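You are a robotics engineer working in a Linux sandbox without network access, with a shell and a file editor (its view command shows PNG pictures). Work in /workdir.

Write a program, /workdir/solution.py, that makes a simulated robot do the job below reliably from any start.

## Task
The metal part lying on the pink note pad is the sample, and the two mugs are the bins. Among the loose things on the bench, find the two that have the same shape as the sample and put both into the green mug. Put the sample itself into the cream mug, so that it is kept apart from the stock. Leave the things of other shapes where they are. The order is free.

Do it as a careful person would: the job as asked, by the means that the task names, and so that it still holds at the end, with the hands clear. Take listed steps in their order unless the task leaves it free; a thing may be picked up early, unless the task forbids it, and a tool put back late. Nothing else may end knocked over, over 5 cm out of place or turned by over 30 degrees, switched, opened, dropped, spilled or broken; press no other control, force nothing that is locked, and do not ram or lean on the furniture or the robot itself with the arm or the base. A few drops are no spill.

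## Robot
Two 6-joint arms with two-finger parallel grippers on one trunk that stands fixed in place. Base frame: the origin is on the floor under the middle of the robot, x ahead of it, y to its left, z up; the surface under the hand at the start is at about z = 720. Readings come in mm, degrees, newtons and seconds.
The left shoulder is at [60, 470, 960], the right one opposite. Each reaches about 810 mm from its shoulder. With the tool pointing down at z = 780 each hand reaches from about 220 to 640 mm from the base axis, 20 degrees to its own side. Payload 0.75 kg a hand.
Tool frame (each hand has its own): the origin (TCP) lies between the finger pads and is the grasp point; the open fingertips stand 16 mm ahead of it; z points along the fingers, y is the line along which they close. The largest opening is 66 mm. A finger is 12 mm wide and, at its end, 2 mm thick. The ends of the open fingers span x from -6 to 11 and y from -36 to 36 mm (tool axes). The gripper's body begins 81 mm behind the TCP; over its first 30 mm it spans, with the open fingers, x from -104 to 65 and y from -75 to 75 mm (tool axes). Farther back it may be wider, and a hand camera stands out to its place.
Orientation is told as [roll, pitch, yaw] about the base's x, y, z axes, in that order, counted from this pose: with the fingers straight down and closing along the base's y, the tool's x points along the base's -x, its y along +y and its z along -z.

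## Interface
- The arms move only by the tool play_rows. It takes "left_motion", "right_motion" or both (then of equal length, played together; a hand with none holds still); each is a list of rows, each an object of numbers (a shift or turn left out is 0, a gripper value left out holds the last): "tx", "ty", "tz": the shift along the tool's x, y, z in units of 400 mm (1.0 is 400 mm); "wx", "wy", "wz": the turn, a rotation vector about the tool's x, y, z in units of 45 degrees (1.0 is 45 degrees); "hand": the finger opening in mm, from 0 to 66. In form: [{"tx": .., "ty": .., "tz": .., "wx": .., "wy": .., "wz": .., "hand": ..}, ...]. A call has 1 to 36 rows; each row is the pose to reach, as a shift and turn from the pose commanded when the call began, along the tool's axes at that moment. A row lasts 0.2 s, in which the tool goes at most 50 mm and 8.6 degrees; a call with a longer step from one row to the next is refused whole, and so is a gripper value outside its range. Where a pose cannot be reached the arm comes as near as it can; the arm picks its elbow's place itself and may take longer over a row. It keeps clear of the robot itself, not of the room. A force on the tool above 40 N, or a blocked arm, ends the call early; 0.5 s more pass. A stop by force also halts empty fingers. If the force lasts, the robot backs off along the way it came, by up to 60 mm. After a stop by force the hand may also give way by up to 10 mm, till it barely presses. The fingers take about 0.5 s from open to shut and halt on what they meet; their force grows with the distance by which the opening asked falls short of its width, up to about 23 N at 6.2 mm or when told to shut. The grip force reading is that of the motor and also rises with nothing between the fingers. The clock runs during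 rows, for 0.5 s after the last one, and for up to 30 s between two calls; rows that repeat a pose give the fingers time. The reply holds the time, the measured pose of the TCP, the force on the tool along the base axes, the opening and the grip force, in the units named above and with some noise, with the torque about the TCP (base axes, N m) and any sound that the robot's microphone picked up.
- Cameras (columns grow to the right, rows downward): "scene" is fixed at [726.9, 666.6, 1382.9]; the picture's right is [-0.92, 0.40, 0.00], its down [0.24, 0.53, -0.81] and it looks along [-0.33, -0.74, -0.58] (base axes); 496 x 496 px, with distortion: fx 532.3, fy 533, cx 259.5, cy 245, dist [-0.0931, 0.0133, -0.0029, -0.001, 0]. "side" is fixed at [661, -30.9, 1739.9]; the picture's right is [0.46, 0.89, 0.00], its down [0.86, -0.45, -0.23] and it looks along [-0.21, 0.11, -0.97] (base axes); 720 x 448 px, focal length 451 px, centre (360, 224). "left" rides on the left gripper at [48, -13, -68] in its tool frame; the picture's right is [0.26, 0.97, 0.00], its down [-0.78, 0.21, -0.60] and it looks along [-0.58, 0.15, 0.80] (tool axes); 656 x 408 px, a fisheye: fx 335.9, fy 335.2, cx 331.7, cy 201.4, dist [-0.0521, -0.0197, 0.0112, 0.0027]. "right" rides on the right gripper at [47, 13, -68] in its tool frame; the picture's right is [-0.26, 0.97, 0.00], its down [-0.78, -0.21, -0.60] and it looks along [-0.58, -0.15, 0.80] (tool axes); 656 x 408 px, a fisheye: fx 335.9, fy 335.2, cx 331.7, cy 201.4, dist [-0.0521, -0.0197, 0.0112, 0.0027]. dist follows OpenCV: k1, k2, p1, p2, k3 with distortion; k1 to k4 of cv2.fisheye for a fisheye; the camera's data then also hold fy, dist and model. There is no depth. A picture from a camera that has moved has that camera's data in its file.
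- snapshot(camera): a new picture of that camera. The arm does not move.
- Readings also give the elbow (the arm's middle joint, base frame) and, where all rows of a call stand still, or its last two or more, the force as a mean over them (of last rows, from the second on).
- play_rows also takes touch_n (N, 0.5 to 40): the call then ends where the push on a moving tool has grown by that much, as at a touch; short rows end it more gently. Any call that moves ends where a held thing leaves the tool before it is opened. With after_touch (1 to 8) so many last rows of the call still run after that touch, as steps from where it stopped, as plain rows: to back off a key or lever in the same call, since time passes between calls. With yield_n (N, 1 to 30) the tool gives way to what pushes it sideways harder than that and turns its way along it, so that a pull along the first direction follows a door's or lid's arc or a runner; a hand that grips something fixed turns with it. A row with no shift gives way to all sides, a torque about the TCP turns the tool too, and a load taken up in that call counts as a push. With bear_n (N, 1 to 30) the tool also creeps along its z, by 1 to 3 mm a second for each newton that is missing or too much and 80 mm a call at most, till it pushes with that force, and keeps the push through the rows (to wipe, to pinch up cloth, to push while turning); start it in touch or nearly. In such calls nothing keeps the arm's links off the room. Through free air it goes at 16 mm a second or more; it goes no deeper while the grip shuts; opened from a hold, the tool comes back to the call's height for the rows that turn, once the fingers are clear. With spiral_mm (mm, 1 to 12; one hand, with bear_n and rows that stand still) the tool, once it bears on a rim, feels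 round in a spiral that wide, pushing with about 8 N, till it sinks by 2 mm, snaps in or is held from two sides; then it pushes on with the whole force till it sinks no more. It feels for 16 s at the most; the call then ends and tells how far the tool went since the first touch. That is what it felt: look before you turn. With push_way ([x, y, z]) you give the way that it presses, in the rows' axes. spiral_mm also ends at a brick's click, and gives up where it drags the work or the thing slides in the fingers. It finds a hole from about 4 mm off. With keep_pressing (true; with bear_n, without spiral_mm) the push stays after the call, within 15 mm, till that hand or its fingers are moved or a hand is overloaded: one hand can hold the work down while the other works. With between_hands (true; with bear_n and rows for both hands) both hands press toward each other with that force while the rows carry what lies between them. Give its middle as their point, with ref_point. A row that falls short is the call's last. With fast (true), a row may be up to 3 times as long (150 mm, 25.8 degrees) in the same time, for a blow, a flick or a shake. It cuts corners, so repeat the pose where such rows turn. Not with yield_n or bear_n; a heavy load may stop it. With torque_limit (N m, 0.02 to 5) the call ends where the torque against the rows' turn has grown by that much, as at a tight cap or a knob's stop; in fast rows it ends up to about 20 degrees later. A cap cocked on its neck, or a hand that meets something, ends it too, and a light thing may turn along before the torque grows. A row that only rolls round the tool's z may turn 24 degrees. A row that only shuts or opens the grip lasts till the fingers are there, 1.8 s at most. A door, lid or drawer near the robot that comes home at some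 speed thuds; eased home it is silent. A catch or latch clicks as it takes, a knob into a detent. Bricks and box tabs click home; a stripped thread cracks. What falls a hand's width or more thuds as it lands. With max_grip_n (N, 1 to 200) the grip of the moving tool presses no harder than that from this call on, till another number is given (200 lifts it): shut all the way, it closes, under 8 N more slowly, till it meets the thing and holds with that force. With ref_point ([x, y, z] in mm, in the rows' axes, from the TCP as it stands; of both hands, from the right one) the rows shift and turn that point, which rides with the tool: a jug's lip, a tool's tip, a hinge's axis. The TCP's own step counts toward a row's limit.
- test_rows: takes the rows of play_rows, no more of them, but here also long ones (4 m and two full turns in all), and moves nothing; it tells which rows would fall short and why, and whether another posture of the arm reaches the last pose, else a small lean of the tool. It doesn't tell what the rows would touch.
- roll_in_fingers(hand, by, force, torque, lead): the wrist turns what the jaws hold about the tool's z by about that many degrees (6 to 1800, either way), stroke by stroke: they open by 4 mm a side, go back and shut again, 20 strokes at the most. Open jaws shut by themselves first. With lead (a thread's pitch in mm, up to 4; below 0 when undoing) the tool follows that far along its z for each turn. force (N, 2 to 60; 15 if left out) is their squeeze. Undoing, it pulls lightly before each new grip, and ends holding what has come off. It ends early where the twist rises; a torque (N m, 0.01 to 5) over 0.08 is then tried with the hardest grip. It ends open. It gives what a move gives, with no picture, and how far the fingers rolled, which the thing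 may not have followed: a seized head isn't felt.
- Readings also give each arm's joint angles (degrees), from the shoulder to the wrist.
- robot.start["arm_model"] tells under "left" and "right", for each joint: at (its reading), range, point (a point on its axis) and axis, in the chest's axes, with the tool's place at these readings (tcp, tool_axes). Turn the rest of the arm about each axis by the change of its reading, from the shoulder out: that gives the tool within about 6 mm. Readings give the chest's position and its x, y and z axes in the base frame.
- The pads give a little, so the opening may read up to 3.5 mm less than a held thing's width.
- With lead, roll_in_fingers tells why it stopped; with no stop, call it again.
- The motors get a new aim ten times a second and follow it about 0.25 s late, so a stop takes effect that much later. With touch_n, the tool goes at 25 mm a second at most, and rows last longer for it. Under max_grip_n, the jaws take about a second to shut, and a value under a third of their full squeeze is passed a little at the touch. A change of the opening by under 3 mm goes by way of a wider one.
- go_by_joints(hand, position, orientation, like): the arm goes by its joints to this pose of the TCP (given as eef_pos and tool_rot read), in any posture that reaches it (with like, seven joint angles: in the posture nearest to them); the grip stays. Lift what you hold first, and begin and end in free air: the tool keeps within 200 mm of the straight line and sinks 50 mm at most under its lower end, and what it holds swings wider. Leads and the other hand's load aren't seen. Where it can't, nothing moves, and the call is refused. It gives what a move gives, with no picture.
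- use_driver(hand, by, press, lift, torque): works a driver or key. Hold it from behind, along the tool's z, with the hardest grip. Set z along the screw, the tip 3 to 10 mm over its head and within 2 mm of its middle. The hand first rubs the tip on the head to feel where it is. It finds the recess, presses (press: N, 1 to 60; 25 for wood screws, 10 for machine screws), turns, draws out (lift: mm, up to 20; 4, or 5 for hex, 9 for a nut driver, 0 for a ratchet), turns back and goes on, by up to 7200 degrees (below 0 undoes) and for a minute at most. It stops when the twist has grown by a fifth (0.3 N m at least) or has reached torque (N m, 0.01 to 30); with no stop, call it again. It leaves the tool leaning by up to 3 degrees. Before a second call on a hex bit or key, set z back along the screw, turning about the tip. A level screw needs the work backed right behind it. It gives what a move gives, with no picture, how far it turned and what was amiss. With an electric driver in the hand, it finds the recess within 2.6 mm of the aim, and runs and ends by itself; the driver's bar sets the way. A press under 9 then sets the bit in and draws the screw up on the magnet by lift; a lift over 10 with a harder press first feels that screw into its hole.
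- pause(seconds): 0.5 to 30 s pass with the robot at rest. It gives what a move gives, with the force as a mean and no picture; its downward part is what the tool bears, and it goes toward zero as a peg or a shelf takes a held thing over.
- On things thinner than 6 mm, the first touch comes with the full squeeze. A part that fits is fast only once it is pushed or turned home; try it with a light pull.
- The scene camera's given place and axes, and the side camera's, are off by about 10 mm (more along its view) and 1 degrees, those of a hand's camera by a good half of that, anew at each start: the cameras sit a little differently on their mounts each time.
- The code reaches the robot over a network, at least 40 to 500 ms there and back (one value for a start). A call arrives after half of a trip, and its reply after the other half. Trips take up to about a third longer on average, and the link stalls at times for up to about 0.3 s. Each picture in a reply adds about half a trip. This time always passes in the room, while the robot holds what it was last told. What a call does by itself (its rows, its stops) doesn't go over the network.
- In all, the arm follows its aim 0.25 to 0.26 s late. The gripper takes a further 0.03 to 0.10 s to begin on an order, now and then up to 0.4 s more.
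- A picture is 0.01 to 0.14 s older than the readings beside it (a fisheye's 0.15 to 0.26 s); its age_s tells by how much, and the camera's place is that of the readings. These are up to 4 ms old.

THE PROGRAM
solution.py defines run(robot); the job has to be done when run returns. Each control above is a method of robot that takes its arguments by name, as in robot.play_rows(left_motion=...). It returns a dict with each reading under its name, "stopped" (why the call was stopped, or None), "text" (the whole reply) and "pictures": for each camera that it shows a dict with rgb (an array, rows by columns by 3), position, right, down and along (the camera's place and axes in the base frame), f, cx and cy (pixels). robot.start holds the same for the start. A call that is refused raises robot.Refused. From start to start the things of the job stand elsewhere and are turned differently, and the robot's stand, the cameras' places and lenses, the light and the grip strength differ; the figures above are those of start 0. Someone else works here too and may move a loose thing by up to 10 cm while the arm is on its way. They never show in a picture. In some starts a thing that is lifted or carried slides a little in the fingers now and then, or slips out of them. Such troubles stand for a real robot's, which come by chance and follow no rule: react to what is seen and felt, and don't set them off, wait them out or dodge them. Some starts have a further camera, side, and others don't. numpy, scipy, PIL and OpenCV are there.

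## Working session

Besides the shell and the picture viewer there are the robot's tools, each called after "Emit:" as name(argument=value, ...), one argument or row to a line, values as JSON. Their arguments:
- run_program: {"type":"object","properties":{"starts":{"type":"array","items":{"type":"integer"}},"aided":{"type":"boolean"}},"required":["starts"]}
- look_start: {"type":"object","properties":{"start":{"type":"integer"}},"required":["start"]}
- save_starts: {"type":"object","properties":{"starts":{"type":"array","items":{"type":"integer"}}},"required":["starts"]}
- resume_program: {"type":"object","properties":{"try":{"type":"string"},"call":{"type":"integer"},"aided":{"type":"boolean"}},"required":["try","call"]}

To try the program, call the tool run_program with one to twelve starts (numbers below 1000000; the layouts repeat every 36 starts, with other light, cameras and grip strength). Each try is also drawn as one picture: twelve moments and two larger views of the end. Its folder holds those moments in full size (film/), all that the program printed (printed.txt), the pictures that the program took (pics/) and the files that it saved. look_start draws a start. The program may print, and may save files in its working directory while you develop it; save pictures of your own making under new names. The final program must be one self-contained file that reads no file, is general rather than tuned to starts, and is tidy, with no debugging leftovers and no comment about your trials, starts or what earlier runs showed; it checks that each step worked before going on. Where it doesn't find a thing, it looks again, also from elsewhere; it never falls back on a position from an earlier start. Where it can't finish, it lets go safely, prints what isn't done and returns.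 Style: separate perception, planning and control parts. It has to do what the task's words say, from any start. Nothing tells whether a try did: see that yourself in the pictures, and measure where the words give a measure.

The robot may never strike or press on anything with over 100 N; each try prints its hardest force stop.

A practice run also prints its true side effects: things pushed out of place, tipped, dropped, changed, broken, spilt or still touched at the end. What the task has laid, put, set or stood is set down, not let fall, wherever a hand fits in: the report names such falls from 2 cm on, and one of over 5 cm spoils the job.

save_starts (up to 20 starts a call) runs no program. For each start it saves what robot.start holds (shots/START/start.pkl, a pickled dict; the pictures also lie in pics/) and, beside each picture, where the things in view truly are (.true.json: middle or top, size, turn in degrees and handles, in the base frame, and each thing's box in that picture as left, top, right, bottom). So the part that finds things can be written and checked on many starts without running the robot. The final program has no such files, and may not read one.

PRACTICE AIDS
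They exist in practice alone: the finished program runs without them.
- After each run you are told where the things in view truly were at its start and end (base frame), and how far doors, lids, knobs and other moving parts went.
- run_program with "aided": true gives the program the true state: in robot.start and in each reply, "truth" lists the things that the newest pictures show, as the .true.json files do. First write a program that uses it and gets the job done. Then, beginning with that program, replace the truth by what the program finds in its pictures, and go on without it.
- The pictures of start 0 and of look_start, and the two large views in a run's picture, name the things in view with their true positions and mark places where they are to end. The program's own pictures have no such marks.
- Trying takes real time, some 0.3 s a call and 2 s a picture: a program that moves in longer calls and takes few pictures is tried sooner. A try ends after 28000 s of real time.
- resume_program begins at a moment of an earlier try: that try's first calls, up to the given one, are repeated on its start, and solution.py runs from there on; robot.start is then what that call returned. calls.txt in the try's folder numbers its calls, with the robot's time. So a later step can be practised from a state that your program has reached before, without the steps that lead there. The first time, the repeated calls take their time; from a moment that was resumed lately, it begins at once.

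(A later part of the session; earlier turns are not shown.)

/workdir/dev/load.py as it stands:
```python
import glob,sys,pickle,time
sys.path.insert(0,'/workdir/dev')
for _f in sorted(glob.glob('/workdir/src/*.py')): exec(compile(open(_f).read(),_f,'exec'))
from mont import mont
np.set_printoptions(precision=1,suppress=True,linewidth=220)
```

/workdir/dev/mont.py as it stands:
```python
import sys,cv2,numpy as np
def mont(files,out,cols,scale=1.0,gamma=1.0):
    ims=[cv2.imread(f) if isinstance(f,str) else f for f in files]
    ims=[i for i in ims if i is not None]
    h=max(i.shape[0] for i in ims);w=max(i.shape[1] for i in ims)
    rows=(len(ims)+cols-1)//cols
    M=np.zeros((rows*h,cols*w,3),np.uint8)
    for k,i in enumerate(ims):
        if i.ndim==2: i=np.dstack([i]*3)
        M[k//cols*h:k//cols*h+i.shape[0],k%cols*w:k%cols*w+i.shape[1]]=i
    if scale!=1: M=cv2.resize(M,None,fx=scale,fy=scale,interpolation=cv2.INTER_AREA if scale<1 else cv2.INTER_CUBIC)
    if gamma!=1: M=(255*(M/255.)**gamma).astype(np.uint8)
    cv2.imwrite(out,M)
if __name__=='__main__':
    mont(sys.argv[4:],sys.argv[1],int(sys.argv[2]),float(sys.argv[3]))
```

Emit:
run_program(
  starts=[1,2,3,4,5,34],
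  aided=true,
)

```text
start 1: the program ran to its end; ended at 274 s after 210 calls; force stops 1, the hardest at 40 N; side effects: none; picture: runs/006_start1/film.png
truly, at the start (base frame, mm): teaspoon middle [319.0, 224.0, 727.0], turned -179.0 degrees; mug middle [547.0, 196.0, 767.0], turned -169.0 degrees; teaspoon middle [281.0, -8.0, 727.0], turned 9.0 degrees; teaspoon middle [495.0, -170.0, 736.0], turned -90.0 degrees; mug middle [632.0, -131.0, 767.0], turned 11.0 degrees; usb stick middle [345.0, -120.0, 724.0], turned -90.0 degrees; sticky notes middle [495.0, -170.0, 725.0], turned -90.0 degrees; pencil middle [360.0, 150.0, 724.0], turned -5.0 degrees; room key middle [415.0, 70.0, 721.0], turned -90.0 degrees; marker pen middle [400.0, 340.0, 729.0], turned -10.0 degrees; right bench drawer middle [444.0, -199.0, 593.0], slid to 0.0 (shut 0.0, open 360.0)
truly, at the end (base frame, mm): teaspoon middle [564.0, 176.0, 792.0], turned 92.0 degrees; mug middle [547.0, 196.0, 767.0], turned -169.0 degrees; teaspoon middle [287.0, 66.0, 727.0], turned -161.0 degrees; teaspoon middle [634.0, -135.0, 790.0], turned 175.0 degrees; mug middle [632.0, -131.0, 767.0], turned 11.0 degrees; sticky notes middle [494.0, -173.0, 725.0], turned -89.0 degrees; usb stick middle [345.0, -120.0, 724.0], turned -90.0 degrees; red cable middle [853.0, -77.0, 722.0]; room key middle [415.0, 70.0, 721.0], turned -90.0 degrees; marker pen middle [400.0, 340.0, 729.0], turned -10.0 degrees; coiled ivory cable small plug middle [718.0, 154.0, 732.0], turned -163.0 degrees; red cable small plug middle [906.0, -49.0, 727.0], turned -155.0 degrees; coiled ivory cable wide plug middle [758.0, 171.0, 735.0], turned -150.0 degrees; coiled ivory cable middle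 [737.0, 176.0, 727.0]; clear organiser box middle [767.0, 181.0, 733.0], turned -78.0 degrees; back middle coiled white cable wide plug middle [784.0, 185.0, 735.0], turned 40.0 degrees
truly, parts that move: right bench drawer slides from 0 (shut) to 360 (open) mm: 0 at the start, 0 to 0 on the way, 0 at the end; left bench drawer slides from 0 (shut) to 360 (open) mm: 0 at the start, 0 to 0 on the way, 0 at the end
[ 39  72  32  47 120  41  31  64  62   9  70  50  45  66  53  46  64  66] [718.  719.7 724.1]

 2.0 l [24 10  0  0] down [ 0.1  0.4 -0.1] lift 7.4 [48.   0.7 17.3]; over 7.8 [44.7 -0.  18.3]; in 7.8 [45.4 -0.  18.1]; 
 5.1 r [ 24 -25   0   0] via 280 0 -160 down [-1.1 -0.2  1.9] lift 8.1 [47.  -1.3 10.5]; SETBACK 108 the right arm stopped: stopped (right hand): the held thing left the tool; the commanded pose is now the measured one

 5.1 r [ 24 -25   0   0] via 280 0 -160 spoon moved [211.9 -19.  720. ] [194. -15. 720.] 122

 7.1 r [ 34 -30   0   0] via 280 60 -160 down [1.1 1.2 2.6] SETBACK 133 the right arm stopped: stopped in row 2 (right hand): the force on the tool passed its limit at 40 N (the readings are from after the stop); the commanded pose is now the measured one

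 7.1 r [ 34 -30   0   0] via 280 60 -160 spoon moved [194. -15. 720.] [182.4 -17.3 720. ] 147

 8.9 r [ 34 -30   0   0] via 280 60 -160 down [ 1.1  1.9 -2.7] lift 6.8 [27.7 -1.2 -8.6]; car 6.5 [23.9  1.2 -2.6]; 
 1.4 l [24 15  0  0] spoon moved [345.8  83.9 720. ] [353.2  88.8 720. ] 174

 4.0 r [24  5  0  0] down [-0.  -0.3 -8.1] lift 8.1 [46.8 -0.7  2.5]; over 7.4 [45.1  1.   8.6]; spoon moved [ 495. -100.  730.] [353.2  88.8 720. ] 196
in 7.4 [44.1  1.7  9.4];

start 2: the program ran to its end; ended at 363 s after 307 calls; force stops 8, the hardest at 42 N; side effects: none; picture: runs/006_start2/film.png
truly, at the start (base frame, mm): teaspoon middle [279.0, 206.0, 727.0], turned 178.0 degrees; mug middle [438.0, 264.0, 767.0], turned 81.0 degrees; teaspoon middle [218.0, 79.0, 727.0], turned 6.0 degrees; teaspoon middle [395.0, -170.0, 736.0], turned -90.0 degrees; mug middle [537.0, -116.0, 767.0], turned 45.0 degrees; usb stick middle [245.0, -120.0, 724.0], turned -90.0 degrees; sticky notes middle [395.0, -170.0, 725.0], turned -90.0 degrees; room key middle [315.0, 70.0, 721.0], turned -90.0 degrees; pencil middle [260.0, 150.0, 724.0], turned -5.0 degrees; marker pen middle [300.0, 340.0, 729.0], turned -10.0 degrees
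truly, at the end (base frame, mm): teaspoon middle [208.0, 214.0, 727.0], turned 177.0 degrees; mug middle [438.0, 264.0, 767.0], turned 81.0 degrees; teaspoon middle [204.0, 72.0, 727.0], turned 5.0 degrees; teaspoon middle [540.0, -143.0, 790.0], turned 157.0 degrees; mug middle [537.0, -116.0, 767.0], turned 46.0 degrees; sticky notes middle [400.0, -169.0, 725.0], turned -91.0 degrees; red cable middle [753.0, -77.0, 722.0]; usb stick middle [245.0, -120.0, 724.0], turned -90.0 degrees; marker pen middle [300.0, 340.0, 729.0], turned -10.0 degrees; room key middle [315.0, 70.0, 721.0], turned -90.0 degrees; red cable small plug middle [806.0, -49.0, 727.0], turned -155.0 degrees; coiled ivory cable small plug middle [618.0, 154.0, 732.0], turned -163.0 degrees; coiled ivory cable wide plug middle [658.0, 171.0, 735.0], turned -150.0 degrees; coiled ivory cable middle [637.0, 176.0, 727.0]; loose white cable middle [864.0, -68.0, 730.0]; red cable wide plug middle [813.0, 50.0, 724.0], turned -125.0 degrees
truly, parts that move: right lamp switch turns from -7 (shut) to 7 (open) degrees: 7 at the start, 7 to 7 on the way, 7 at the end; left lamp switch turns from -7 (shut) to 7 (open) degrees: -7 at the start, -7 to -7 on the way, -7 at the end
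] spoon moved [349.  203.6 720. ] [269.9 212.3 720. ] 63

 2.5 l [24 15  0  0] down [ 0.3 -0.4  1.3] SETBACK 74 the left arm stopped: stopped in row 1 (left hand): the force on the tool passed its limit at 42 N (the readings are from after the stop); the commanded pose is now the measured one

 2.5 l [24 15  0  0] down [-1.4  1.8  1.1] SETBACK 97 the left arm stopped: stopped in row 1 (left hand): the force on the tool passed its limit at 41 N (the readings are from after the stop); the commanded pose is now the measured one

 2.5 l [24 15  0  0] down [-0.9  1.7  1.2] SETBACK 120 the left arm stopped: stopped in row 2 (left hand): the force on the tool passed its limit at 40 N (the readings are from after the stop); the commanded pose is now the measured one

 2.5 l [24 15  0  0] down [ 0.1 -0.6  1.4] SETBACK 142 the left arm stopped: stopped in row 1 (left hand): the force on the tool passed its limit at 41 N (the readings are from after the stop); the commanded pose is now the measured one

 2.5 l [24 15  0  0] down [-1.5 -1.5  0.9] SETBACK 164 the left arm stopped: stopped in row 3 (left hand): the force on the tool passed its limit at 40 N (the readings are from after the stop); the commanded pose is now the measured one

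 13.9 l [ 76 -30   0   0] via 400 80 60 down [-0.2 -0.3  3.6] SETBACK 186 the left arm stopped: stopped in row 2 (left hand): the force on the tool passed its limit at 40 N (the readings are from after the stop); the commanded pose is now the measured one

 13.9 l [ 76 -30   0   0] via 400 80 60 down [ 1.3 -0.4  3.5] SETBACK 208 the left arm stopped: stopped in row 2 (left hand): the force on the tool passed its limit at 40 N (the readings are from after the stop); the commanded pose is now the measured one

 13.9 l [ 76 -30   0   0] via 400 80 60 spoon moved [148.4  71.7 720. ] [135.3  70.9 720. ] 222

 16.7 l [ 76 -30   0   0] via 400 80 60 down [ 1.  -0.9  3.4] SETBACK 233 the left arm stopped: stopped in row 2 (left hand): the force on the tool passed its limit at 40 N (the readings are from after the stop); the commanded pose is now the measured one

 16.7 l [ 76 -30   0   0] via 400 80 60 down [ 0.8 -0.2  3.2] lift 4.2 [-3.6  1.3 24.1]; SETBACK 258 no route

 16.7 l [ 76 -30   0   0] via 400 80 60 spoon moved [135.3  70.9 720. ] [134.3  65.9 720. ] 271

 1.4 r [24 15  0  0] down [-0.9 -0.4 -0.4] lift 7.7 [47.5  5.5 21.3]; over 7.7 [47.  -4.5 18.9]; spoon moved [ 395. -100.  730.] [134.3  65.9 720. ] 293
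in 7.7 [46.6 -5.2 20.1];

start 3: the program ran to its end; ended at 297 s after 191 calls; force stops 0; side effects: none; picture: runs/006_start3/film.png
truly, at the start (base frame, mm): teaspoon middle [319.0, 167.0, 727.0], turned -20.0 degrees; mug middle [507.0, 95.0, 767.0], turned 68.0 degrees; teaspoon middle [315.0, -87.0, 727.0], turned 168.0 degrees; teaspoon middle [395.0, -220.0, 736.0], turned -90.0 degrees; mug middle [511.0, -98.0, 767.0], turned 35.0 degrees; pencil middle [260.0, 100.0, 724.0], turned -5.0 degrees; room key middle [315.0, 20.0, 721.0], turned -90.0 degrees; marker pen middle [300.0, 290.0, 729.0], turned -10.0 degrees; usb stick middle [245.0, -170.0, 724.0], turned -90.0 degrees; coiled ivory cable small plug middle [618.0, 104.0, 732.0], turned -163.0 degrees; front left coiled white cable wide plug middle [606.0, 189.0, 735.0], turned 36.0 degrees; coiled ivory cable middle [637.0, 126.0, 727.0]; front left coiled white cable middle [626.0, 188.0, 727.0]; sticky notes middle [395.0, -220.0, 725.0], turned -90.0 degrees; front left coiled white cable small plug middle [630.0, 211.0, 734.0], turned 56.0 degrees; coiled ivory cable wide plug middle [658.0, 121.0, 735.0], turned -150.0 degrees
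truly, at the end (base frame, mm): teaspoon middle [503.0, 51.0, 795.0], turned 116.0 degrees; mug middle [507.0, 95.0, 767.0], turned 68.0 degrees; teaspoon middle [523.0, 87.0, 792.0], turned -156.0 degrees; teaspoon middle [551.0, -112.0, 782.0], turned -2.0 degrees; mug middle [511.0, -98.0, 767.0], turned 35.0 degrees; sticky notes middle [409.0, -211.0, 725.0], turned -90.0 degrees; room key middle [315.0, 20.0, 721.0], turned -90.0 degrees; usb stick middle [245.0, -170.0, 724.0], turned -90.0 degrees; red cable middle [753.0, -127.0, 722.0]; coiled ivory cable small plug middle [618.0, 104.0, 732.0], turned -163.0 degrees; coiled ivory cable wide plug middle [658.0, 121.0, 735.0], turned -150.0 degrees; coiled ivory cable middle [637.0, 126.0, 727.0]; marker pen middle [300.0, 290.0, 729.0], turned -10.0 degrees; red cable small plug middle [806.0, -99.0, 727.0], turned -155.0 degrees; clear organiser box middle [667.0, 130.0, 733.0], turned -78.0 degrees; back middle coiled white cable wide plug middle [684.0, 135.0, 735.0], turned 40.0 degrees
truly, parts that move: right lamp switch turns from -7 (shut) to 7 (open) degrees: 7 at the start, 7 to 7 on the way, 7 at the end; left lamp switch turns from -7 (shut) to 7 (open) degrees: -7 at the start, -7 to -7 on the way, -7 at the end
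[  3 108  69  88 111  82  57  49  55  11  85  57  74 139  68  47  65  38] [719.2 721.3 724.9]

 6.0 l [ 24   5   0 180] down [ 0.8 -1.5 -0.6] lift 8.1 [-44.3  -4.4  13.7]; over 8.1 [-40.3   3.3  29.3]; in 8.1 [-39.9   3.6  27.9]; 
 7.0 r [ 24   5   0 180] down [1.5 0.8 1.1] lift 8.1 [-46.8   2.1  14. ]; over 8.1 [-43.3   4.2  15.6]; in 8.1 [-56.6  25.4  -3.3] [-43.2   3.8  16. ]; 
 3.2 r [24  5  0  0] down [1.2 0.5 0.4] lift 7.5 [46.2  2.1 14. ]; SETBACK 142 it found no way there; nothing moved

 3.2 r [24  5  0  0] spoon moved [ 395. -150.  730.] [ 393.2 -161.   720. ] 155

 2.7 r [24  5  0  0] down [ 3.5  2.6 10.5] lift 8.7 [49.   2.6 36.4]; over 8.7 [48.2 -5.  37. ]; in 9.0 [31.4 -5.  54.8];

start 4: the program ran to its end; ended at 309 s after 276 calls; force stops 2, the hardest at 40 N; side effects: none; picture: runs/006_start4/film.png
truly, at the start (base frame, mm): teaspoon middle [319.0, 225.0, 727.0], turned 72.0 degrees; mug middle [600.0, 111.0, 767.0], turned -67.0 degrees; teaspoon middle [470.0, -75.0, 727.0], turned 6.0 degrees; teaspoon middle [545.0, -220.0, 736.0], turned -90.0 degrees; mug middle [652.0, -96.0, 767.0], turned 167.0 degrees; pencil middle [410.0, 100.0, 724.0], turned -5.0 degrees; room key middle [465.0, 20.0, 721.0], turned -90.0 degrees; marker pen middle [450.0, 290.0, 729.0], turned -10.0 degrees; usb stick middle [395.0, -170.0, 724.0], turned -90.0 degrees
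truly, at the end (base frame, mm): teaspoon middle [595.0, 108.0, 789.0], turned 89.0 degrees; mug middle [600.0, 111.0, 767.0], turned -67.0 degrees; teaspoon middle [599.0, 117.0, 786.0], turned 115.0 degrees; teaspoon middle [701.0, -59.0, 784.0], turned 49.0 degrees; mug middle [652.0, -96.0, 767.0], turned 168.0 degrees; sticky notes middle [545.0, -220.0, 725.0], turned -90.0 degrees; room key middle [465.0, 20.0, 721.0], turned -90.0 degrees; usb stick middle [395.0, -170.0, 724.0], turned -90.0 degrees; coiled ivory cable small plug middle [768.0, 104.0, 732.0], turned -163.0 degrees; coiled ivory cable middle [787.0, 126.0, 727.0]; pencil middle [410.0, 100.0, 724.0], turned -5.0 degrees; coiled ivory cable wide plug middle [808.0, 121.0, 735.0], turned -150.0 degrees; red cable middle [903.0, -127.0, 722.0]; clear organiser box middle [817.0, 131.0, 733.0], turned -78.0 degrees; back middle coiled white cable wide plug middle [834.0, 135.0, 735.0], turned 40.0 degrees; front left coiled white cable wide plug middle [756.0, 189.0, 735.0], turned 36.0 degrees
truly, parts that move: left bench drawer slides from 0 (shut) to 360 (open) mm: 0 at the start, 0 to 0 on the way, 0 at the end; right bench drawer slides from 0 (shut) to 360 (open) mm: 0 at the start, 0 to 0 on the way, 0 at the end
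[ 24  74  60 118 174  50  65  90  71  22 102  68  75 108  47  36  77  37] [717.3 718.5 723. ]

 1.4 l [24 15  0  0] down [-0.2 -0.8 -0.5] SETBACK 68 the left arm stopped: stopped in row 3 (left hand): the force on the tool passed its limit at 40 N (the readings are from after the stop); the commanded pose is now the measured one

 1.4 l [24 15  0  0] down [ 0.1 -0.7 -0.6] lift 7.5 [46.7 -2.4 20.7]; over 7.5 [43.4 -0.5 14.5]; in 7.5 [43.6  0.2 14.7]; 
 1.6 r [24 15  0  0] via 400 -80 -40 down [ 0.1  0.8 -2.6] lift 7.5 [45.3 -5.2 18.7]; car 7.5 [41.5 -3.4 17.7]; 
 1.5 l [24 20  0  0] spoon moved [346.4 -35.  720. ] [344.4 -27.  720. ] 141

 1.4 l [24 15  0  0] down [ 0.8 -0.5 -0.8] lift 8.7 [36.6 -3.5 40.5]; SETBACK 158 the left arm stopped: stopped (left hand): the held thing left the tool; the commanded pose is now the measured one

 1.4 l [24 15  0  0] down [ 1.2 -1.6 -1.1] SETBACK 179 the left arm stopped: stopped in row 4 (left hand): the force on the tool passed its limit at 40 N (the readings are from after the stop); the commanded pose is now the measured one

 1.4 l [24 15  0  0] down [ 1.  -2.4 -1.1] lift 0.0; SETBACK 204 empty

 1.4 l [24 15  0  0] down [-1.9  1.5 -0.9] lift 0.0; SETBACK 231 empty

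 5.2 r [24  5  0  0] down [ -3.9  -2.4 -12.5] lift 8.7 [42.9 -1.3 25.5]; over 8.7 [36.8  5.5 45.5]; in 8.7 [29.3  4.5 51.4];

start 5: the program crashed; ended at 256 s after 170 calls; force stops 4, the hardest at 41 N; side effects: none; picture: runs/006_start5/film.png
truly, at the start (base frame, mm): teaspoon middle [459.0, 212.0, 727.0], turned -6.0 degrees; mug middle [485.0, 106.0, 767.0], turned 89.0 degrees; teaspoon middle [357.0, -36.0, 727.0], turned 179.0 degrees; teaspoon middle [445.0, -220.0, 736.0], turned -90.0 degrees; mug middle [608.0, -192.0, 767.0], turned -79.0 degrees; usb stick middle [295.0, -170.0, 724.0], turned -90.0 degrees; sticky notes middle [445.0, -220.0, 725.0], turned -90.0 degrees; room key middle [365.0, 20.0, 721.0], turned -90.0 degrees; pencil middle [310.0, 100.0, 724.0], turned -5.0 degrees; marker pen middle [350.0, 290.0, 729.0], turned -10.0 degrees; right bench drawer middle [394.0, -249.0, 593.0], slid to 0.0 (shut 0.0, open 360.0)
truly, at the end (base frame, mm): teaspoon middle [448.0, 252.0, 727.0], turned 14.0 degrees; mug middle [485.0, 106.0, 767.0], turned 89.0 degrees; teaspoon middle [368.0, -34.0, 727.0], turned 179.0 degrees; teaspoon middle [445.0, -220.0, 736.0], turned -90.0 degrees; mug middle [608.0, -192.0, 767.0], turned -79.0 degrees; room key middle [365.0, 20.0, 721.0], turned -90.0 degrees; pencil middle [310.0, 100.0, 724.0], turned -5.0 degrees; usb stick middle [295.0, -170.0, 724.0], turned -90.0 degrees; sticky notes middle [445.0, -220.0, 725.0], turned -90.0 degrees; coiled ivory cable small plug middle [668.0, 104.0, 732.0], turned -163.0 degrees; coiled ivory cable middle [687.0, 126.0, 727.0]; marker pen middle [350.0, 290.0, 729.0], turned -10.0 degrees; front left coiled white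 cable wide plug middle [656.0, 189.0, 735.0], turned 36.0 degrees; coiled ivory cable wide plug middle [708.0, 121.0, 735.0], turned -150.0 degrees; front left coiled white cable middle [676.0, 188.0, 727.0]; clear organiser box middle [717.0, 131.0, 733.0], turned -78.0 degrees
truly, parts that move: right bench drawer slides from 0 (shut) to 360 (open) mm: 0 at the start, 0 to 0 on the way, 0 at the end; left bench drawer slides from 0 (shut) to 360 (open) mm: 0 at the start, 0 to 0 on the way, 0 at the end
ETBACK 70 the left arm stopped: stopped in row 2 (left hand): the force on the tool passed its limit at 40 N (the readings are from after the stop); the commanded pose is now the measured one

 1.9 l [24 10  0  0] spoon moved [389.4 219.3 720. ] [384.5 229.4 720. ] 84

 1.6 l [24 15  0  0] down [ 1.5 -1.3  1.7] SETBACK 95 the left arm stopped: stopped in row 2 (left hand): the force on the tool passed its limit at 41 N (the readings are from after the stop); the commanded pose is now the measured one

 1.6 l [24 15  0  0] down [ 0.9 -0.4  1.7] SETBACK 117 the left arm stopped: stopped in row 1 (left hand): the force on the tool passed its limit at 40 N (the readings are from after the stop); the commanded pose is now the measured one

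 1.6 l [24 15  0  0] spoon moved [384.5 229.4 720. ] [380.8 233.3 720. ] 131

 1.6 l [24 15  0  0] down [-0.2 -0.2  1.4] SETBACK 142 the left arm stopped: stopped in row 1 (left hand): the force on the tool passed its limit at 40 N (the readings are from after the stop); the commanded pose is now the measured one

 3.5 r [24  5  0  0] down [-1.7  0.9  0.2] lift 0.0 [32.7  2.8 57.6]; SETBACK 167 empty
Traceback (most recent call last):
  File "solution.py", line 96, in run
    if deliver(k,mugs[k==2]):break
       ~~~~~~~^^^^^^^^^^^^^^
  File "solution.py", line 74, in deliver
    if a.width<2: raise Setback('empty')
                  ^^^^^^^^^^^^^^^^^^^^^^
load.Setback: empty

During handling of the above exception, another exception occurred:

Traceback (most recent call last):
  File "solution.py", line 102, in run
    if a.pose[2,3]<800:a.glide(shift(z=40)@a.pose)
                       ~~~~~~~^^^^^^^^^^^^^^^^^^^^
  File "/workdir/src/e_control.py", line 83, in glide
    self.play(commands + commands[-1:])
    ~~~~~~~~~^^^^^^^^^^^^^^^^^^^^^^^^^^
  File "/workdir/src/e_control.py", line 66, in play
    self.finish(self.robot.play_rows(**{self.side + "_motion": rows}), last)
    ~~~~~~~~~~~^^^^^^^^^^^^^^^^^^^^^^^^^^^^^^^^^^^^^^^^^^^^^^^^^^^^^^^^^^^^^
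  File "/workdir/src/e_control.py", line 52, in finish
    raise Setback(f"the {self.side} arm stopped: {reply['stopped']}")
load.Setback: the right arm stopped: stopped in row 1 (right hand): the held thing left the tool; the commanded pose is now the measured one

start 34: the program ran to its end; ended at 343 s after 287 calls; force stops 1, the hardest at 40 N; side effects: none; picture: runs/006_start34/film.png
truly, at the start (base frame, mm): teaspoon middle [386.0, 218.0, 727.0], turned -176.0 degrees; mug middle [403.0, -16.0, 767.0], turned -3.0 degrees; teaspoon middle [203.0, 31.0, 727.0], turned 0.0 degrees; teaspoon middle [395.0, -220.0, 736.0], turned -90.0 degrees; mug middle [560.0, -68.0, 767.0], turned 85.0 degrees; usb stick middle [245.0, -170.0, 724.0], turned -90.0 degrees; sticky notes middle [395.0, -220.0, 725.0], turned -90.0 degrees; room key middle [315.0, 20.0, 721.0], turned -90.0 degrees; pencil middle [260.0, 100.0, 724.0], turned -5.0 degrees; marker pen middle [300.0, 290.0, 729.0], turned -10.0 degrees; front left coiled white cable wide plug middle [606.0, 189.0, 735.0], turned 36.0 degrees; coiled ivory cable small plug middle [618.0, 104.0, 732.0], turned -163.0 degrees; front left coiled white cable middle [626.0, 188.0, 727.0]; coiled ivory cable middle [637.0, 126.0, 727.0]; front left coiled white cable small plug middle [630.0, 211.0, 734.0], turned 56.0 degrees; coiled ivory cable wide plug middle [658.0, 121.0, 735.0], turned -150.0 degrees
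truly, at the end (base frame, mm): teaspoon middle [371.0, -35.0, 792.0], turned 54.0 degrees; mug middle [403.0, -16.0, 767.0], turned -3.0 degrees; teaspoon middle [334.0, -103.0, 727.0], turned -23.0 degrees; teaspoon middle [381.0, -229.0, 727.0], turned -89.0 degrees; mug middle [560.0, -68.0, 767.0], turned 85.0 degrees; marker pen middle [300.0, 290.0, 729.0], turned -10.0 degrees
truly, parts that move: right lamp switch turns from -7 (shut) to 7 (open) degrees: 7 at the start, 7 to 7 on the way, 7 at the end
[ 25 105  81  79 125  75 103  56  49  10  91  60  98 144  88  80  43  28] [718.4 720.  723.6]

 1.4 l [24 15  0  0] down [ 0.1 -1.2 -0.3] lift 8.1 [49.  -1.7 21. ]; over 8.1 [44.8 -0.4 24.9]; in 8.1 [44.7  0.7 25.2]; 
 27.8 l [ 76 -25 -12 180] via 360 140 160 down [-0.2 -0.6  2.7] SETBACK 108 the left arm stopped: stopped in row 3 (left hand): the force on the tool passed its limit at 40 N (the readings are from after the stop); the commanded pose is now the measured one

 27.8 l [ 76 -25 -12 180] via 360 140 160 spoon moved [133.  31. 720.] [173.  -23.2 720. ] 125

 10.7 r [ 46 -30   0   0] via 280 -100 140 down [0.9 1.6 3.7] lift 1.9 [15.7  4.3 -1.2]; SETBACK 140 empty

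 10.7 r [ 46 -30   0   0] via 280 -100 140 spoon moved [173.  -23.2 720. ] [162.3 -11.1 720. ] 153

 13.4 l [ 60 -30   0   0] via 300 -80 140 down [ 0.7 -0.9  1.5] lift 5.4 [4.8 1.5 5.6]; car 1.6 [-26.1  80.3   1.4] [-19.   -1.4  33.5]; 
 1.7 r [24 25  0  0] spoon moved [ 353.6 -125.   720. ] [269.6 -75.6 720. ] 183

 3.6 r [24  0  0  0] down [-0.8  0.2 -1.2] SETBACK 195 the right arm stopped: stopped in row 4 (right hand): the held thing left the tool; the commanded pose is now the measured one

 3.6 r [24  0  0  0] down [-1.1 -0.4 -1.3] lift 8.1 [57.8  3.6 12.7]; SETBACK 220 it found no way there; nothing moved

 3.6 r [24  0  0  0] spoon moved [ 395. -150.  730.] [ 392.2 -160.   720. ] 233

 3.4 r [24  0  0  0] down [3.  2.  8.7] lift 8.1 [52.6  3.2 12.5]; SETBACK 247 it found no way there; nothing moved

 3.4 r [24  0  0  0] spoon moved [ 392.2 -160.   720. ] [ 389.2 -159.   720. ] 260

 3.5 r [24  0  0  0] down [4.7 3.7 8.2] lift 8.1 [54.5  4.6 12.2]; SETBACK 274 it found no way there; nothing moved
```

```bash
cd /workdir/runs; grep -B3 -A22 '^74 ' 006_start2/spy.txt | cut -c1-200; grep -B8 -A24 '^108 ' 006_start1/spy.txt | cut -c1-200; cat 006_start2/calls.txt | sed -n 66,80p | cut -c1-200;  for s in 1 2 3 4 5 34; do grep LOOK 006_start$s/spy.txt | tail -n +19 | cut -c6- | tr '\n' ','; echo; done
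```

```text
72 snapshot left None None [('t', [200.0, 216.0, 727.0], 177.0, 5), ('m', [438.0, 264.0, 767.0], 81.0, 0), ('t', [218.0, 79.0, 727.0], 6.0, 0), ('t', [395.0, -170.0, 736.0], -90.0, 1), ('m', [537.0, -
LOOK 22 low
73 play_rows left_motion 91.9 None [('t', [200.0, 216.0, 727.0], 177.0, 5), ('m', [438.0, 264.0, 767.0], 81.0, 0), ('t', [218.0, 79.0, 727.0], 6.0, 0), ('t', [395.0, -170.0, 736.0], -90.0, 1), ('m', [
74 play_rows left_motion 92.8 stopped in row 1 (left hand): the force on the tool passed its limit at 42 N (the readings are from after the stop); the commanded pose is now the measured one [('t', [20
time_s: 92.8
left_eef_pos: [248.9, 215.8, 735.1]
left_tool_rot: [-0.3, 15.2, -4.8]
left_force: [3.0, -1.8, 4.3]
left_mean force: [-9.71, 13.8, 30.86]
left_wrist_torque: [-0.1, -0.2, 0.06]
left_gripper_width: 21.3
left_gripper_force: 4.2
left_joint angles: [46.9, 30.5, 0.0, 119.6, 15.6, 42.2, 29.3]
left_elbow: [198.8, 321.1, 1188.0]
right_eef_pos: [327.3, -470.1, 1080.4]
right_tool_rot: [0.2, 0.0, -0.3]
right_force: [-0.6, 1.5, -1.9]
right_mean force: [5.16, -0.49, 0.42]
right_wrist_torque: [-0.16, -0.25, -0.04]
right_gripper_width: 66.0
right_gripper_force: 0.1
right_joint angles: [-0.1, -17.3, 0.0, 104.2, 0.2, 93.2, 0.2]
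right_elbow: [28.0, -470.0, 1264.1]
left joints allow a turn about the tool's z of: [200.0, -140.0]
chest position: [-0.0, 0.1, 960.0]
chest axes: [[1.0, 0.0, 0.0001], [0.0, 1.0, 0.0], [-0.0001, 0.0, 1.0]]
LOOK 30 low
103 play_rows right_motion 132.5 None [('t', [564.0, 176.0, 792.0], 92.0, 69), ('m', [547.0, 196.0, 767.0], -169.0, 0), ('t', [281.0, -8.0, 727.0], 9.0, 0), ('t', [495.0, -170.0, 736.0], -90.0, 1), ('
104 play_rows right_motion 139.2 None [('t', [564.0, 176.0, 792.0], 92.0, 69), ('m', [547.0, 196.0, 767.0], -169.0, 0), ('t', [281.0, -5.0, 727.0], 7.0, 1), ('t', [495.0, -170.0, 736.0], -90.0, 1), ('
grip 8.4 [0.1 2.4 2. ]
105 play_rows right_motion 140.8 None [('t', [564.0, 176.0, 792.0], 92.0, 69), ('m', [547.0, 196.0, 767.0], -169.0, 0), ('t', [278.0, -7.0, 751.0], 8.0, 26), ('t', [495.0, -170.0, 736.0], -90.0, 1), (
106 pause seconds 141.9 None [('t', [564.0, 176.0, 792.0], 92.0, 69), ('m', [547.0, 196.0, 767.0], -169.0, 0), ('t', [278.0, -7.0, 751.0], 8.0, 26), ('t', [495.0, -170.0, 736.0], -90.0, 1), ('m', [632
107 snapshot right None None [('t', [564.0, 176.0, 792.0], 92.0, 69), ('m', [547.0, 196.0, 767.0], -169.0, 0), ('t', [278.0, -7.0, 751.0], 9.0, 26), ('t', [495.0, -170.0, 736.0], -90.0, 1), ('m', [632
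LOOK 31 lifted
108 go_by_joints right 143.8 stopped (right hand): the held thing left the tool; the commanded pose is now the measured one [('t', [564.0, 176.0, 792.0], 92.0, 69), ('m', [547.0, 196.0, 767.0], -169.0
time_s: 143.8
left_eef_pos: [326.3, 473.4, 1082.5]
left_tool_rot: [1.3, 0.8, 0.6]
left_force: [-2.0, -1.3, -2.0]
left_wrist_torque: [0.1, -0.17, -0.01]
left_gripper_width: 65.7
left_gripper_force: 0.1
left_joint angles: [0.2, -16.9, 0.0, 103.5, -1.3, 94.2, 0.7]
left_elbow: [30.1, 470.0, 1263.9]
right_eef_pos: [254.6, -8.7, 796.1]
right_tool_rot: [-2.6, -19.3, 166.3]
right_force: [-9.7, -16.7, 2.4]
right_wrist_torque: [0.06, -0.19, 0.03]
right_gripper_width: 0.0
right_gripper_force: 5.8
right_joint angles: [59.6, 43.2, 0.0, 77.5, 21.4, 64.1, -116.6]
right_elbow: [186.0, -255.0, 1137.9]
chest position: [0.2, -0.1, 960.0]
chest axes: [[1.0, 0.0, 0.0], [0.0, 1.0, 0.0], [0.0, 0.0, 1.0]]
stopped (right hand): the held thing left the tool; the commanded pose is now the measured one
109 pause seconds 145.0 None [('t', [564.0, 176.0, 792.0], 92.0, 69), ('m', [547.0, 196.0, 767.0], -169.0, 0), ('t', [264.0, -15.0, 726.0], 0.0, 18), ('t', [495.0, -170.0, 736.0], -90.0, 1), ('m', [63
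110 snapshot right None None [('t', [564.0, 176.0, 792.0], 92.0, 69), ('m', [547.0, 196.0, 767.0], -169.0, 0), ('t', [264.0, -15.0, 726.0], 0.0, 18), ('t', [495.0, -170.0, 736.0], -90.0, 1), ('m', [63
LOOK 32 lost
111 go_by_joints right 146.2 None [('t', [564.0, 176.0, 792.0], 92.0, 69), ('m', [547.0, 196.0, 767.0], -169.0, 0), ('t', [264.0, -15.0, 726.0], 0.0, 18), ('t', [495.0, -170.0, 736.0], -90.0, 1), ('m'
66 84.3 s snapshot
67 85.8 s go_by_joints
68 87.0 s pause
69 87.2 s snapshot
70 88.7 s play_rows
71 89.9 s pause
72 90.1 s snapshot
73 91.9 s play_rows
74 92.8 s play_rows
75 94.1 s pause
76 94.2 s snapshot
77 95.2 s go_by_joints
78 96.8 s play_rows
79 98.1 s play_rows
80 99.9 s go_by_joints
18 near,19 hover,20 low,21 lifted,22 over,23 watch,24 in,25 inown,26 released,27 check,28 near,29 hover,30 low,31 lifted,32 lost,33 rest,34 rest,35 near,36 near,37 hover,38 low,39 lost,40 rest,41 rest,42 near,43 near,44 hover,45 low,46 lifted,47 carried,48 near,49 near,50 hover,51 low,52 lifted,53 over,54 watch,55 in,56 inown,57 released,58 check,
18 near,19 hover,20 near,21 hover,22 low,23 lost,24 rest,25 rest,26 near,27 hover,28 low,29 lost,30 rest,31 rest,32 near,33 hover,34 low,35 lost,36 rest,37 rest,38 near,39 hover,40 low,41 lost,42 rest,43 rest,44 near,45 hover,46 low,47 lost,48 rest,49 rest,50 near,51 hover,52 low,53 lost,54 rest,55 rest,56 near,57 hover,58 low,59 lost,60 rest,61 rest,62 near,63 near,64 hover,65 low,66 lost,67 rest,68 rest,69 near,70 hover,71 low,72 lifted,73 lost,74 rest,75 rest,76 near,77 near,78 hover,79 low,80 lifted,81 over,82 watch,83 in,84 inown,85 released,86 check,
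18 near,19 hover,20 low,21 lifted,22 over,23 watch,24 in,25 inown,26 released,27 check,28 near,29 hover,30 low,31 lifted,32 over,33 watch,34 in,35 inown,36 released,37 check,38 near,39 hover,40 low,41 lifted,42 lost,43 rest,44 rest,45 near,46 near,47 hover,48 low,49 lifted,50 over,51 watch,52 in,53 inown,54 released,55 check,
18 near,19 hover,20 low,21 lost,22 rest,23 rest,24 near,25 hover,26 low,27 lifted,28 over,29 watch,30 in,31 inown,32 released,33 check,34 near,35 hover,36 low,37 lifted,38 carried,39 near,40 near,41 hover,42 low,43 lifted,44 lost,45 rest,46 rest,47 near,48 hover,49 low,50 lost,51 rest,52 rest,53 near,54 hover,55 low,56 lifted,57 lost,58 rest,59 rest,60 near,61 hover,62 low,63 lifted,64 lost,65 rest,66 rest,67 near,68 hover,69 low,70 lifted,71 over,72 watch,73 in,74 inown,75 released,76 check,
18 near,19 hover,20 low,21 lost,22 rest,23 rest,24 near,25 near,26 hover,27 low,28 lost,29 rest,30 rest,31 near,32 hover,33 low,34 lost,35 rest,36 rest,37 near,38 near,39 hover,40 low,41 lost,42 rest,43 rest,44 near,45 hover,46 low,47 lifted,48 lost,
18 near,19 hover,20 low,21 lifted,22 over,23 watch,24 in,25 inown,26 released,27 check,28 near,29 hover,30 low,31 lost,32 rest,33 rest,34 near,35 hover,36 near,37 hover,38 low,39 lifted,40 lost,41 rest,42 rest,43 near,44 near,45 hover,46 low,47 lifted,48 carried,49 near,50 near,51 hover,52 low,53 lost,54 rest,55 rest,56 near,57 hover,58 low,59 lifted,60 lost,61 rest,62 rest,63 near,64 near,65 hover,66 low,67 lifted,68 lost,69 rest,70 rest,71 near,72 near,73 hover,74 low,75 lifted,76 lost,77 rest,78 rest,
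```

```bash
cd /workdir/dev; cat > show.py <<'EOF'
from load import *
ims=[]
for a in sys.argv[3:]:
    r,sel=a.split(':');L=pickle.load(open(f'/workdir/runs/{r}/data.pkl','rb'))['log']
    for i in [i for i,l in enumerate(L) if l['tag'] in sel.split(',') or str(i) in sel.split(',')]:
        im=L[i]['pic']['rgb'][...,::-1];im=(255*(im/255)**.6).astype(np.uint8)
        if sys.argv[2].endswith('c'): im=im[:260,200:460]
        im=im.copy();cv2.putText(im,f"{r[9:]}:{i} {L[i]['tag']} {L[i]['width']}",(5,15),0,.5,(0,255,255),1);ims.append(im)
mont(ims,'/workdir/dev/m1.png',int(sys.argv[1]),float(sys.argv[2].rstrip('c')))
EOF
python3 show.py 5 1.35c 006_start1:lifted,carried 006_start2:72,22,23 006_start4:27,37,43,70,71 006_start5:46,47 006_start34:39,47,48,59,52; grep -h -A1 -E '^(pre|LOOK.*low)' /workdir/runs/005_start0/spy.txt | head -2 | cut -c1-50;  grep -h -B3 -E '^grip' /workdir/runs/00[56]_start*/spy.txt | cut -c1-45 | tr '\n' ' '
```

```text
pre [-1.6 -0.2 11.7]
65 play_rows left_motion 97.7 None [('t', [462.0, 
65 play_rows left_motion 97.7 None [('t', [46 down [ 0.3 -1.1  0.2] 66 play_rows left_motion 101.3 None [('t', [4 grip 8.4 [ 3.  -1.8  0.3] -- 108 play_rows right_motion 164.0 None [('t',  down [ 0.8  0.5 -0.8] 109 play_rows right_motion 165.9 None [('t',  grip 8.4 [ 1.3  2.5 -0.9] -- LOOK 20 low 67 play_rows left_motion 84.0 None [('t', [31 68 play_rows left_motion 85.7 None [('t', [32 grip 7.4 [ 0.9 -0.1 -0.3] -- LOOK 30 low 103 play_rows right_motion 132.5 None [('t',  104 play_rows right_motion 139.2 None [('t',  grip 8.4 [0.1 2.4 2. ] -- LOOK 45 low 157 play_rows right_motion 200.4 None [('t',  158 play_rows right_motion 202.3 None [('t',  grip 6.8 [ 0.8  2.2 -4.1] -- LOOK 51 low 185 play_rows right_motion 238.9 None [('t',  186 play_rows right_motion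 240.8 None [('t',  grip 8.1 [ -0.6  -1.  -10.6] -- LOOK 71 low 254 play_rows left_motion 289.7 None [('t', [ 255 play_rows left_motion 292.2 None [('t', [ grip 4.2 [ 1.4 -1.4  3.3] -- LOOK 79 low 282 play_rows right_motion 323.3 None [('t',  283 play_rows right_motion 330.4 None [('t',  grip 7.7 [ 1.6  2.9 -1. ] -- LOOK 20 low 67 play_rows left_motion 102.0 None [('t', [3 68 play_rows left_motion 103.9 None [('t', [3 grip 8.1 [ 2.1 -6.6 -0.7] -- LOOK 30 low 103 play_rows right_motion 159.0 None [('t',  104 play_rows right_motion 161.1 None [('t',  grip 8.1 [4.3 2.6 0.6] -- LOOK 40 low 138 play_rows right_motion 215.6 None [('t',  139 play_rows right_motion 218.3 None [('t',  grip 7.5 [2.4 3.8 0.5] -- LOOK 48 low 165 play_rows right_motion 252.8 None [('t',  166 play_rows right_motion 259.7 None [('t',  grip 9.0 [ 5.6  7.7 10.5] -- LOOK 20 low 68 play_rows left_motion 83.7 None [('t', [38 69 play_rows left_motion 85.6 None [('t', [38 grip 8.1 [ 2.2  0.  -0.5] -- LOOK 38 low 136 play_rows right_motion 164.3 None [('t',  137 play_rows right_motion 166.4 None [('t',  grip 1.9 [2.1 3.7 3.7] -- LOOK 46 low 164 play_rows left_motion 198.9 None [('t', [ 165 play_rows left_motion 201.0 None [('t', [ grip 5.4 [ 1.9 -1.7  1.3] -- LOOK 52 low 193 play_rows right_motion 236.8 None [('t',  194 play_rows right_motion 243.9 None [('t',  grip 8.4 [ 2.5  2.  -1.2] -- LOOK 58 low 216 play_rows right_motion 266.3 None [('t',  217 play_rows right_motion 268.2 None [('t',  grip 8.1 [ 1.3  1.3 -1.2] -- LOOK 66 low 243 play_rows right_motion 294.4 None [('t',  244 play_rows right_motion 296.6 None [('t',  grip 8.1 [4.  6.  8.7] -- LOOK 74 low 270 play_rows right_motion 322.8 None [('t',  271 play_rows right_motion 330.2 None [('t',  grip 8.1 [6.9 7.2 8.9] -- LOOK 26 low 89 play_rows left_motion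 94.0 None [('t', [31 90 play_rows left_motion 95.8 None [('t', [31 grip 7.5 [-0.9 -2.1 -1. ] -- LOOK 36 low 125 play_rows right_motion 139.7 None [('t',  126 play_rows right_motion 141.6 None [('t',  grip 7.5 [ 3.   1.4 -2.6] -- LOOK 42 low 152 play_rows left_motion 168.1 None [('t', [ 153 play_rows left_motion 174.7 None [('t', [ grip 8.4 [ 0.8 -2.9 -1. ] -- LOOK 55 low 200 play_rows left_motion 222.6 None [('t', [ 201 play_rows left_motion 224.4 None [('t', [ grip 0.0 [ 2.2 -1.8 -1. ] -- LOOK 62 low 227 play_rows left_motion 250.3 None [('t', [ 228 play_rows left_motion 252.6 None [('t', [ grip 0.0 [-3.4 -1.3 -1.1] -- LOOK 69 low 251 play_rows right_motion 274.5 None [('t',  252 play_rows right_motion 281.1 None [('t',  grip 8.7 [ -2.   -1.1 -12.7] -- LOOK 46 low 163 play_rows right_motion 245.0 None [('t',  164 play_rows right_motion 247.5 None [('t',  grip 8.2 [0.  2.4 0.3] 
```

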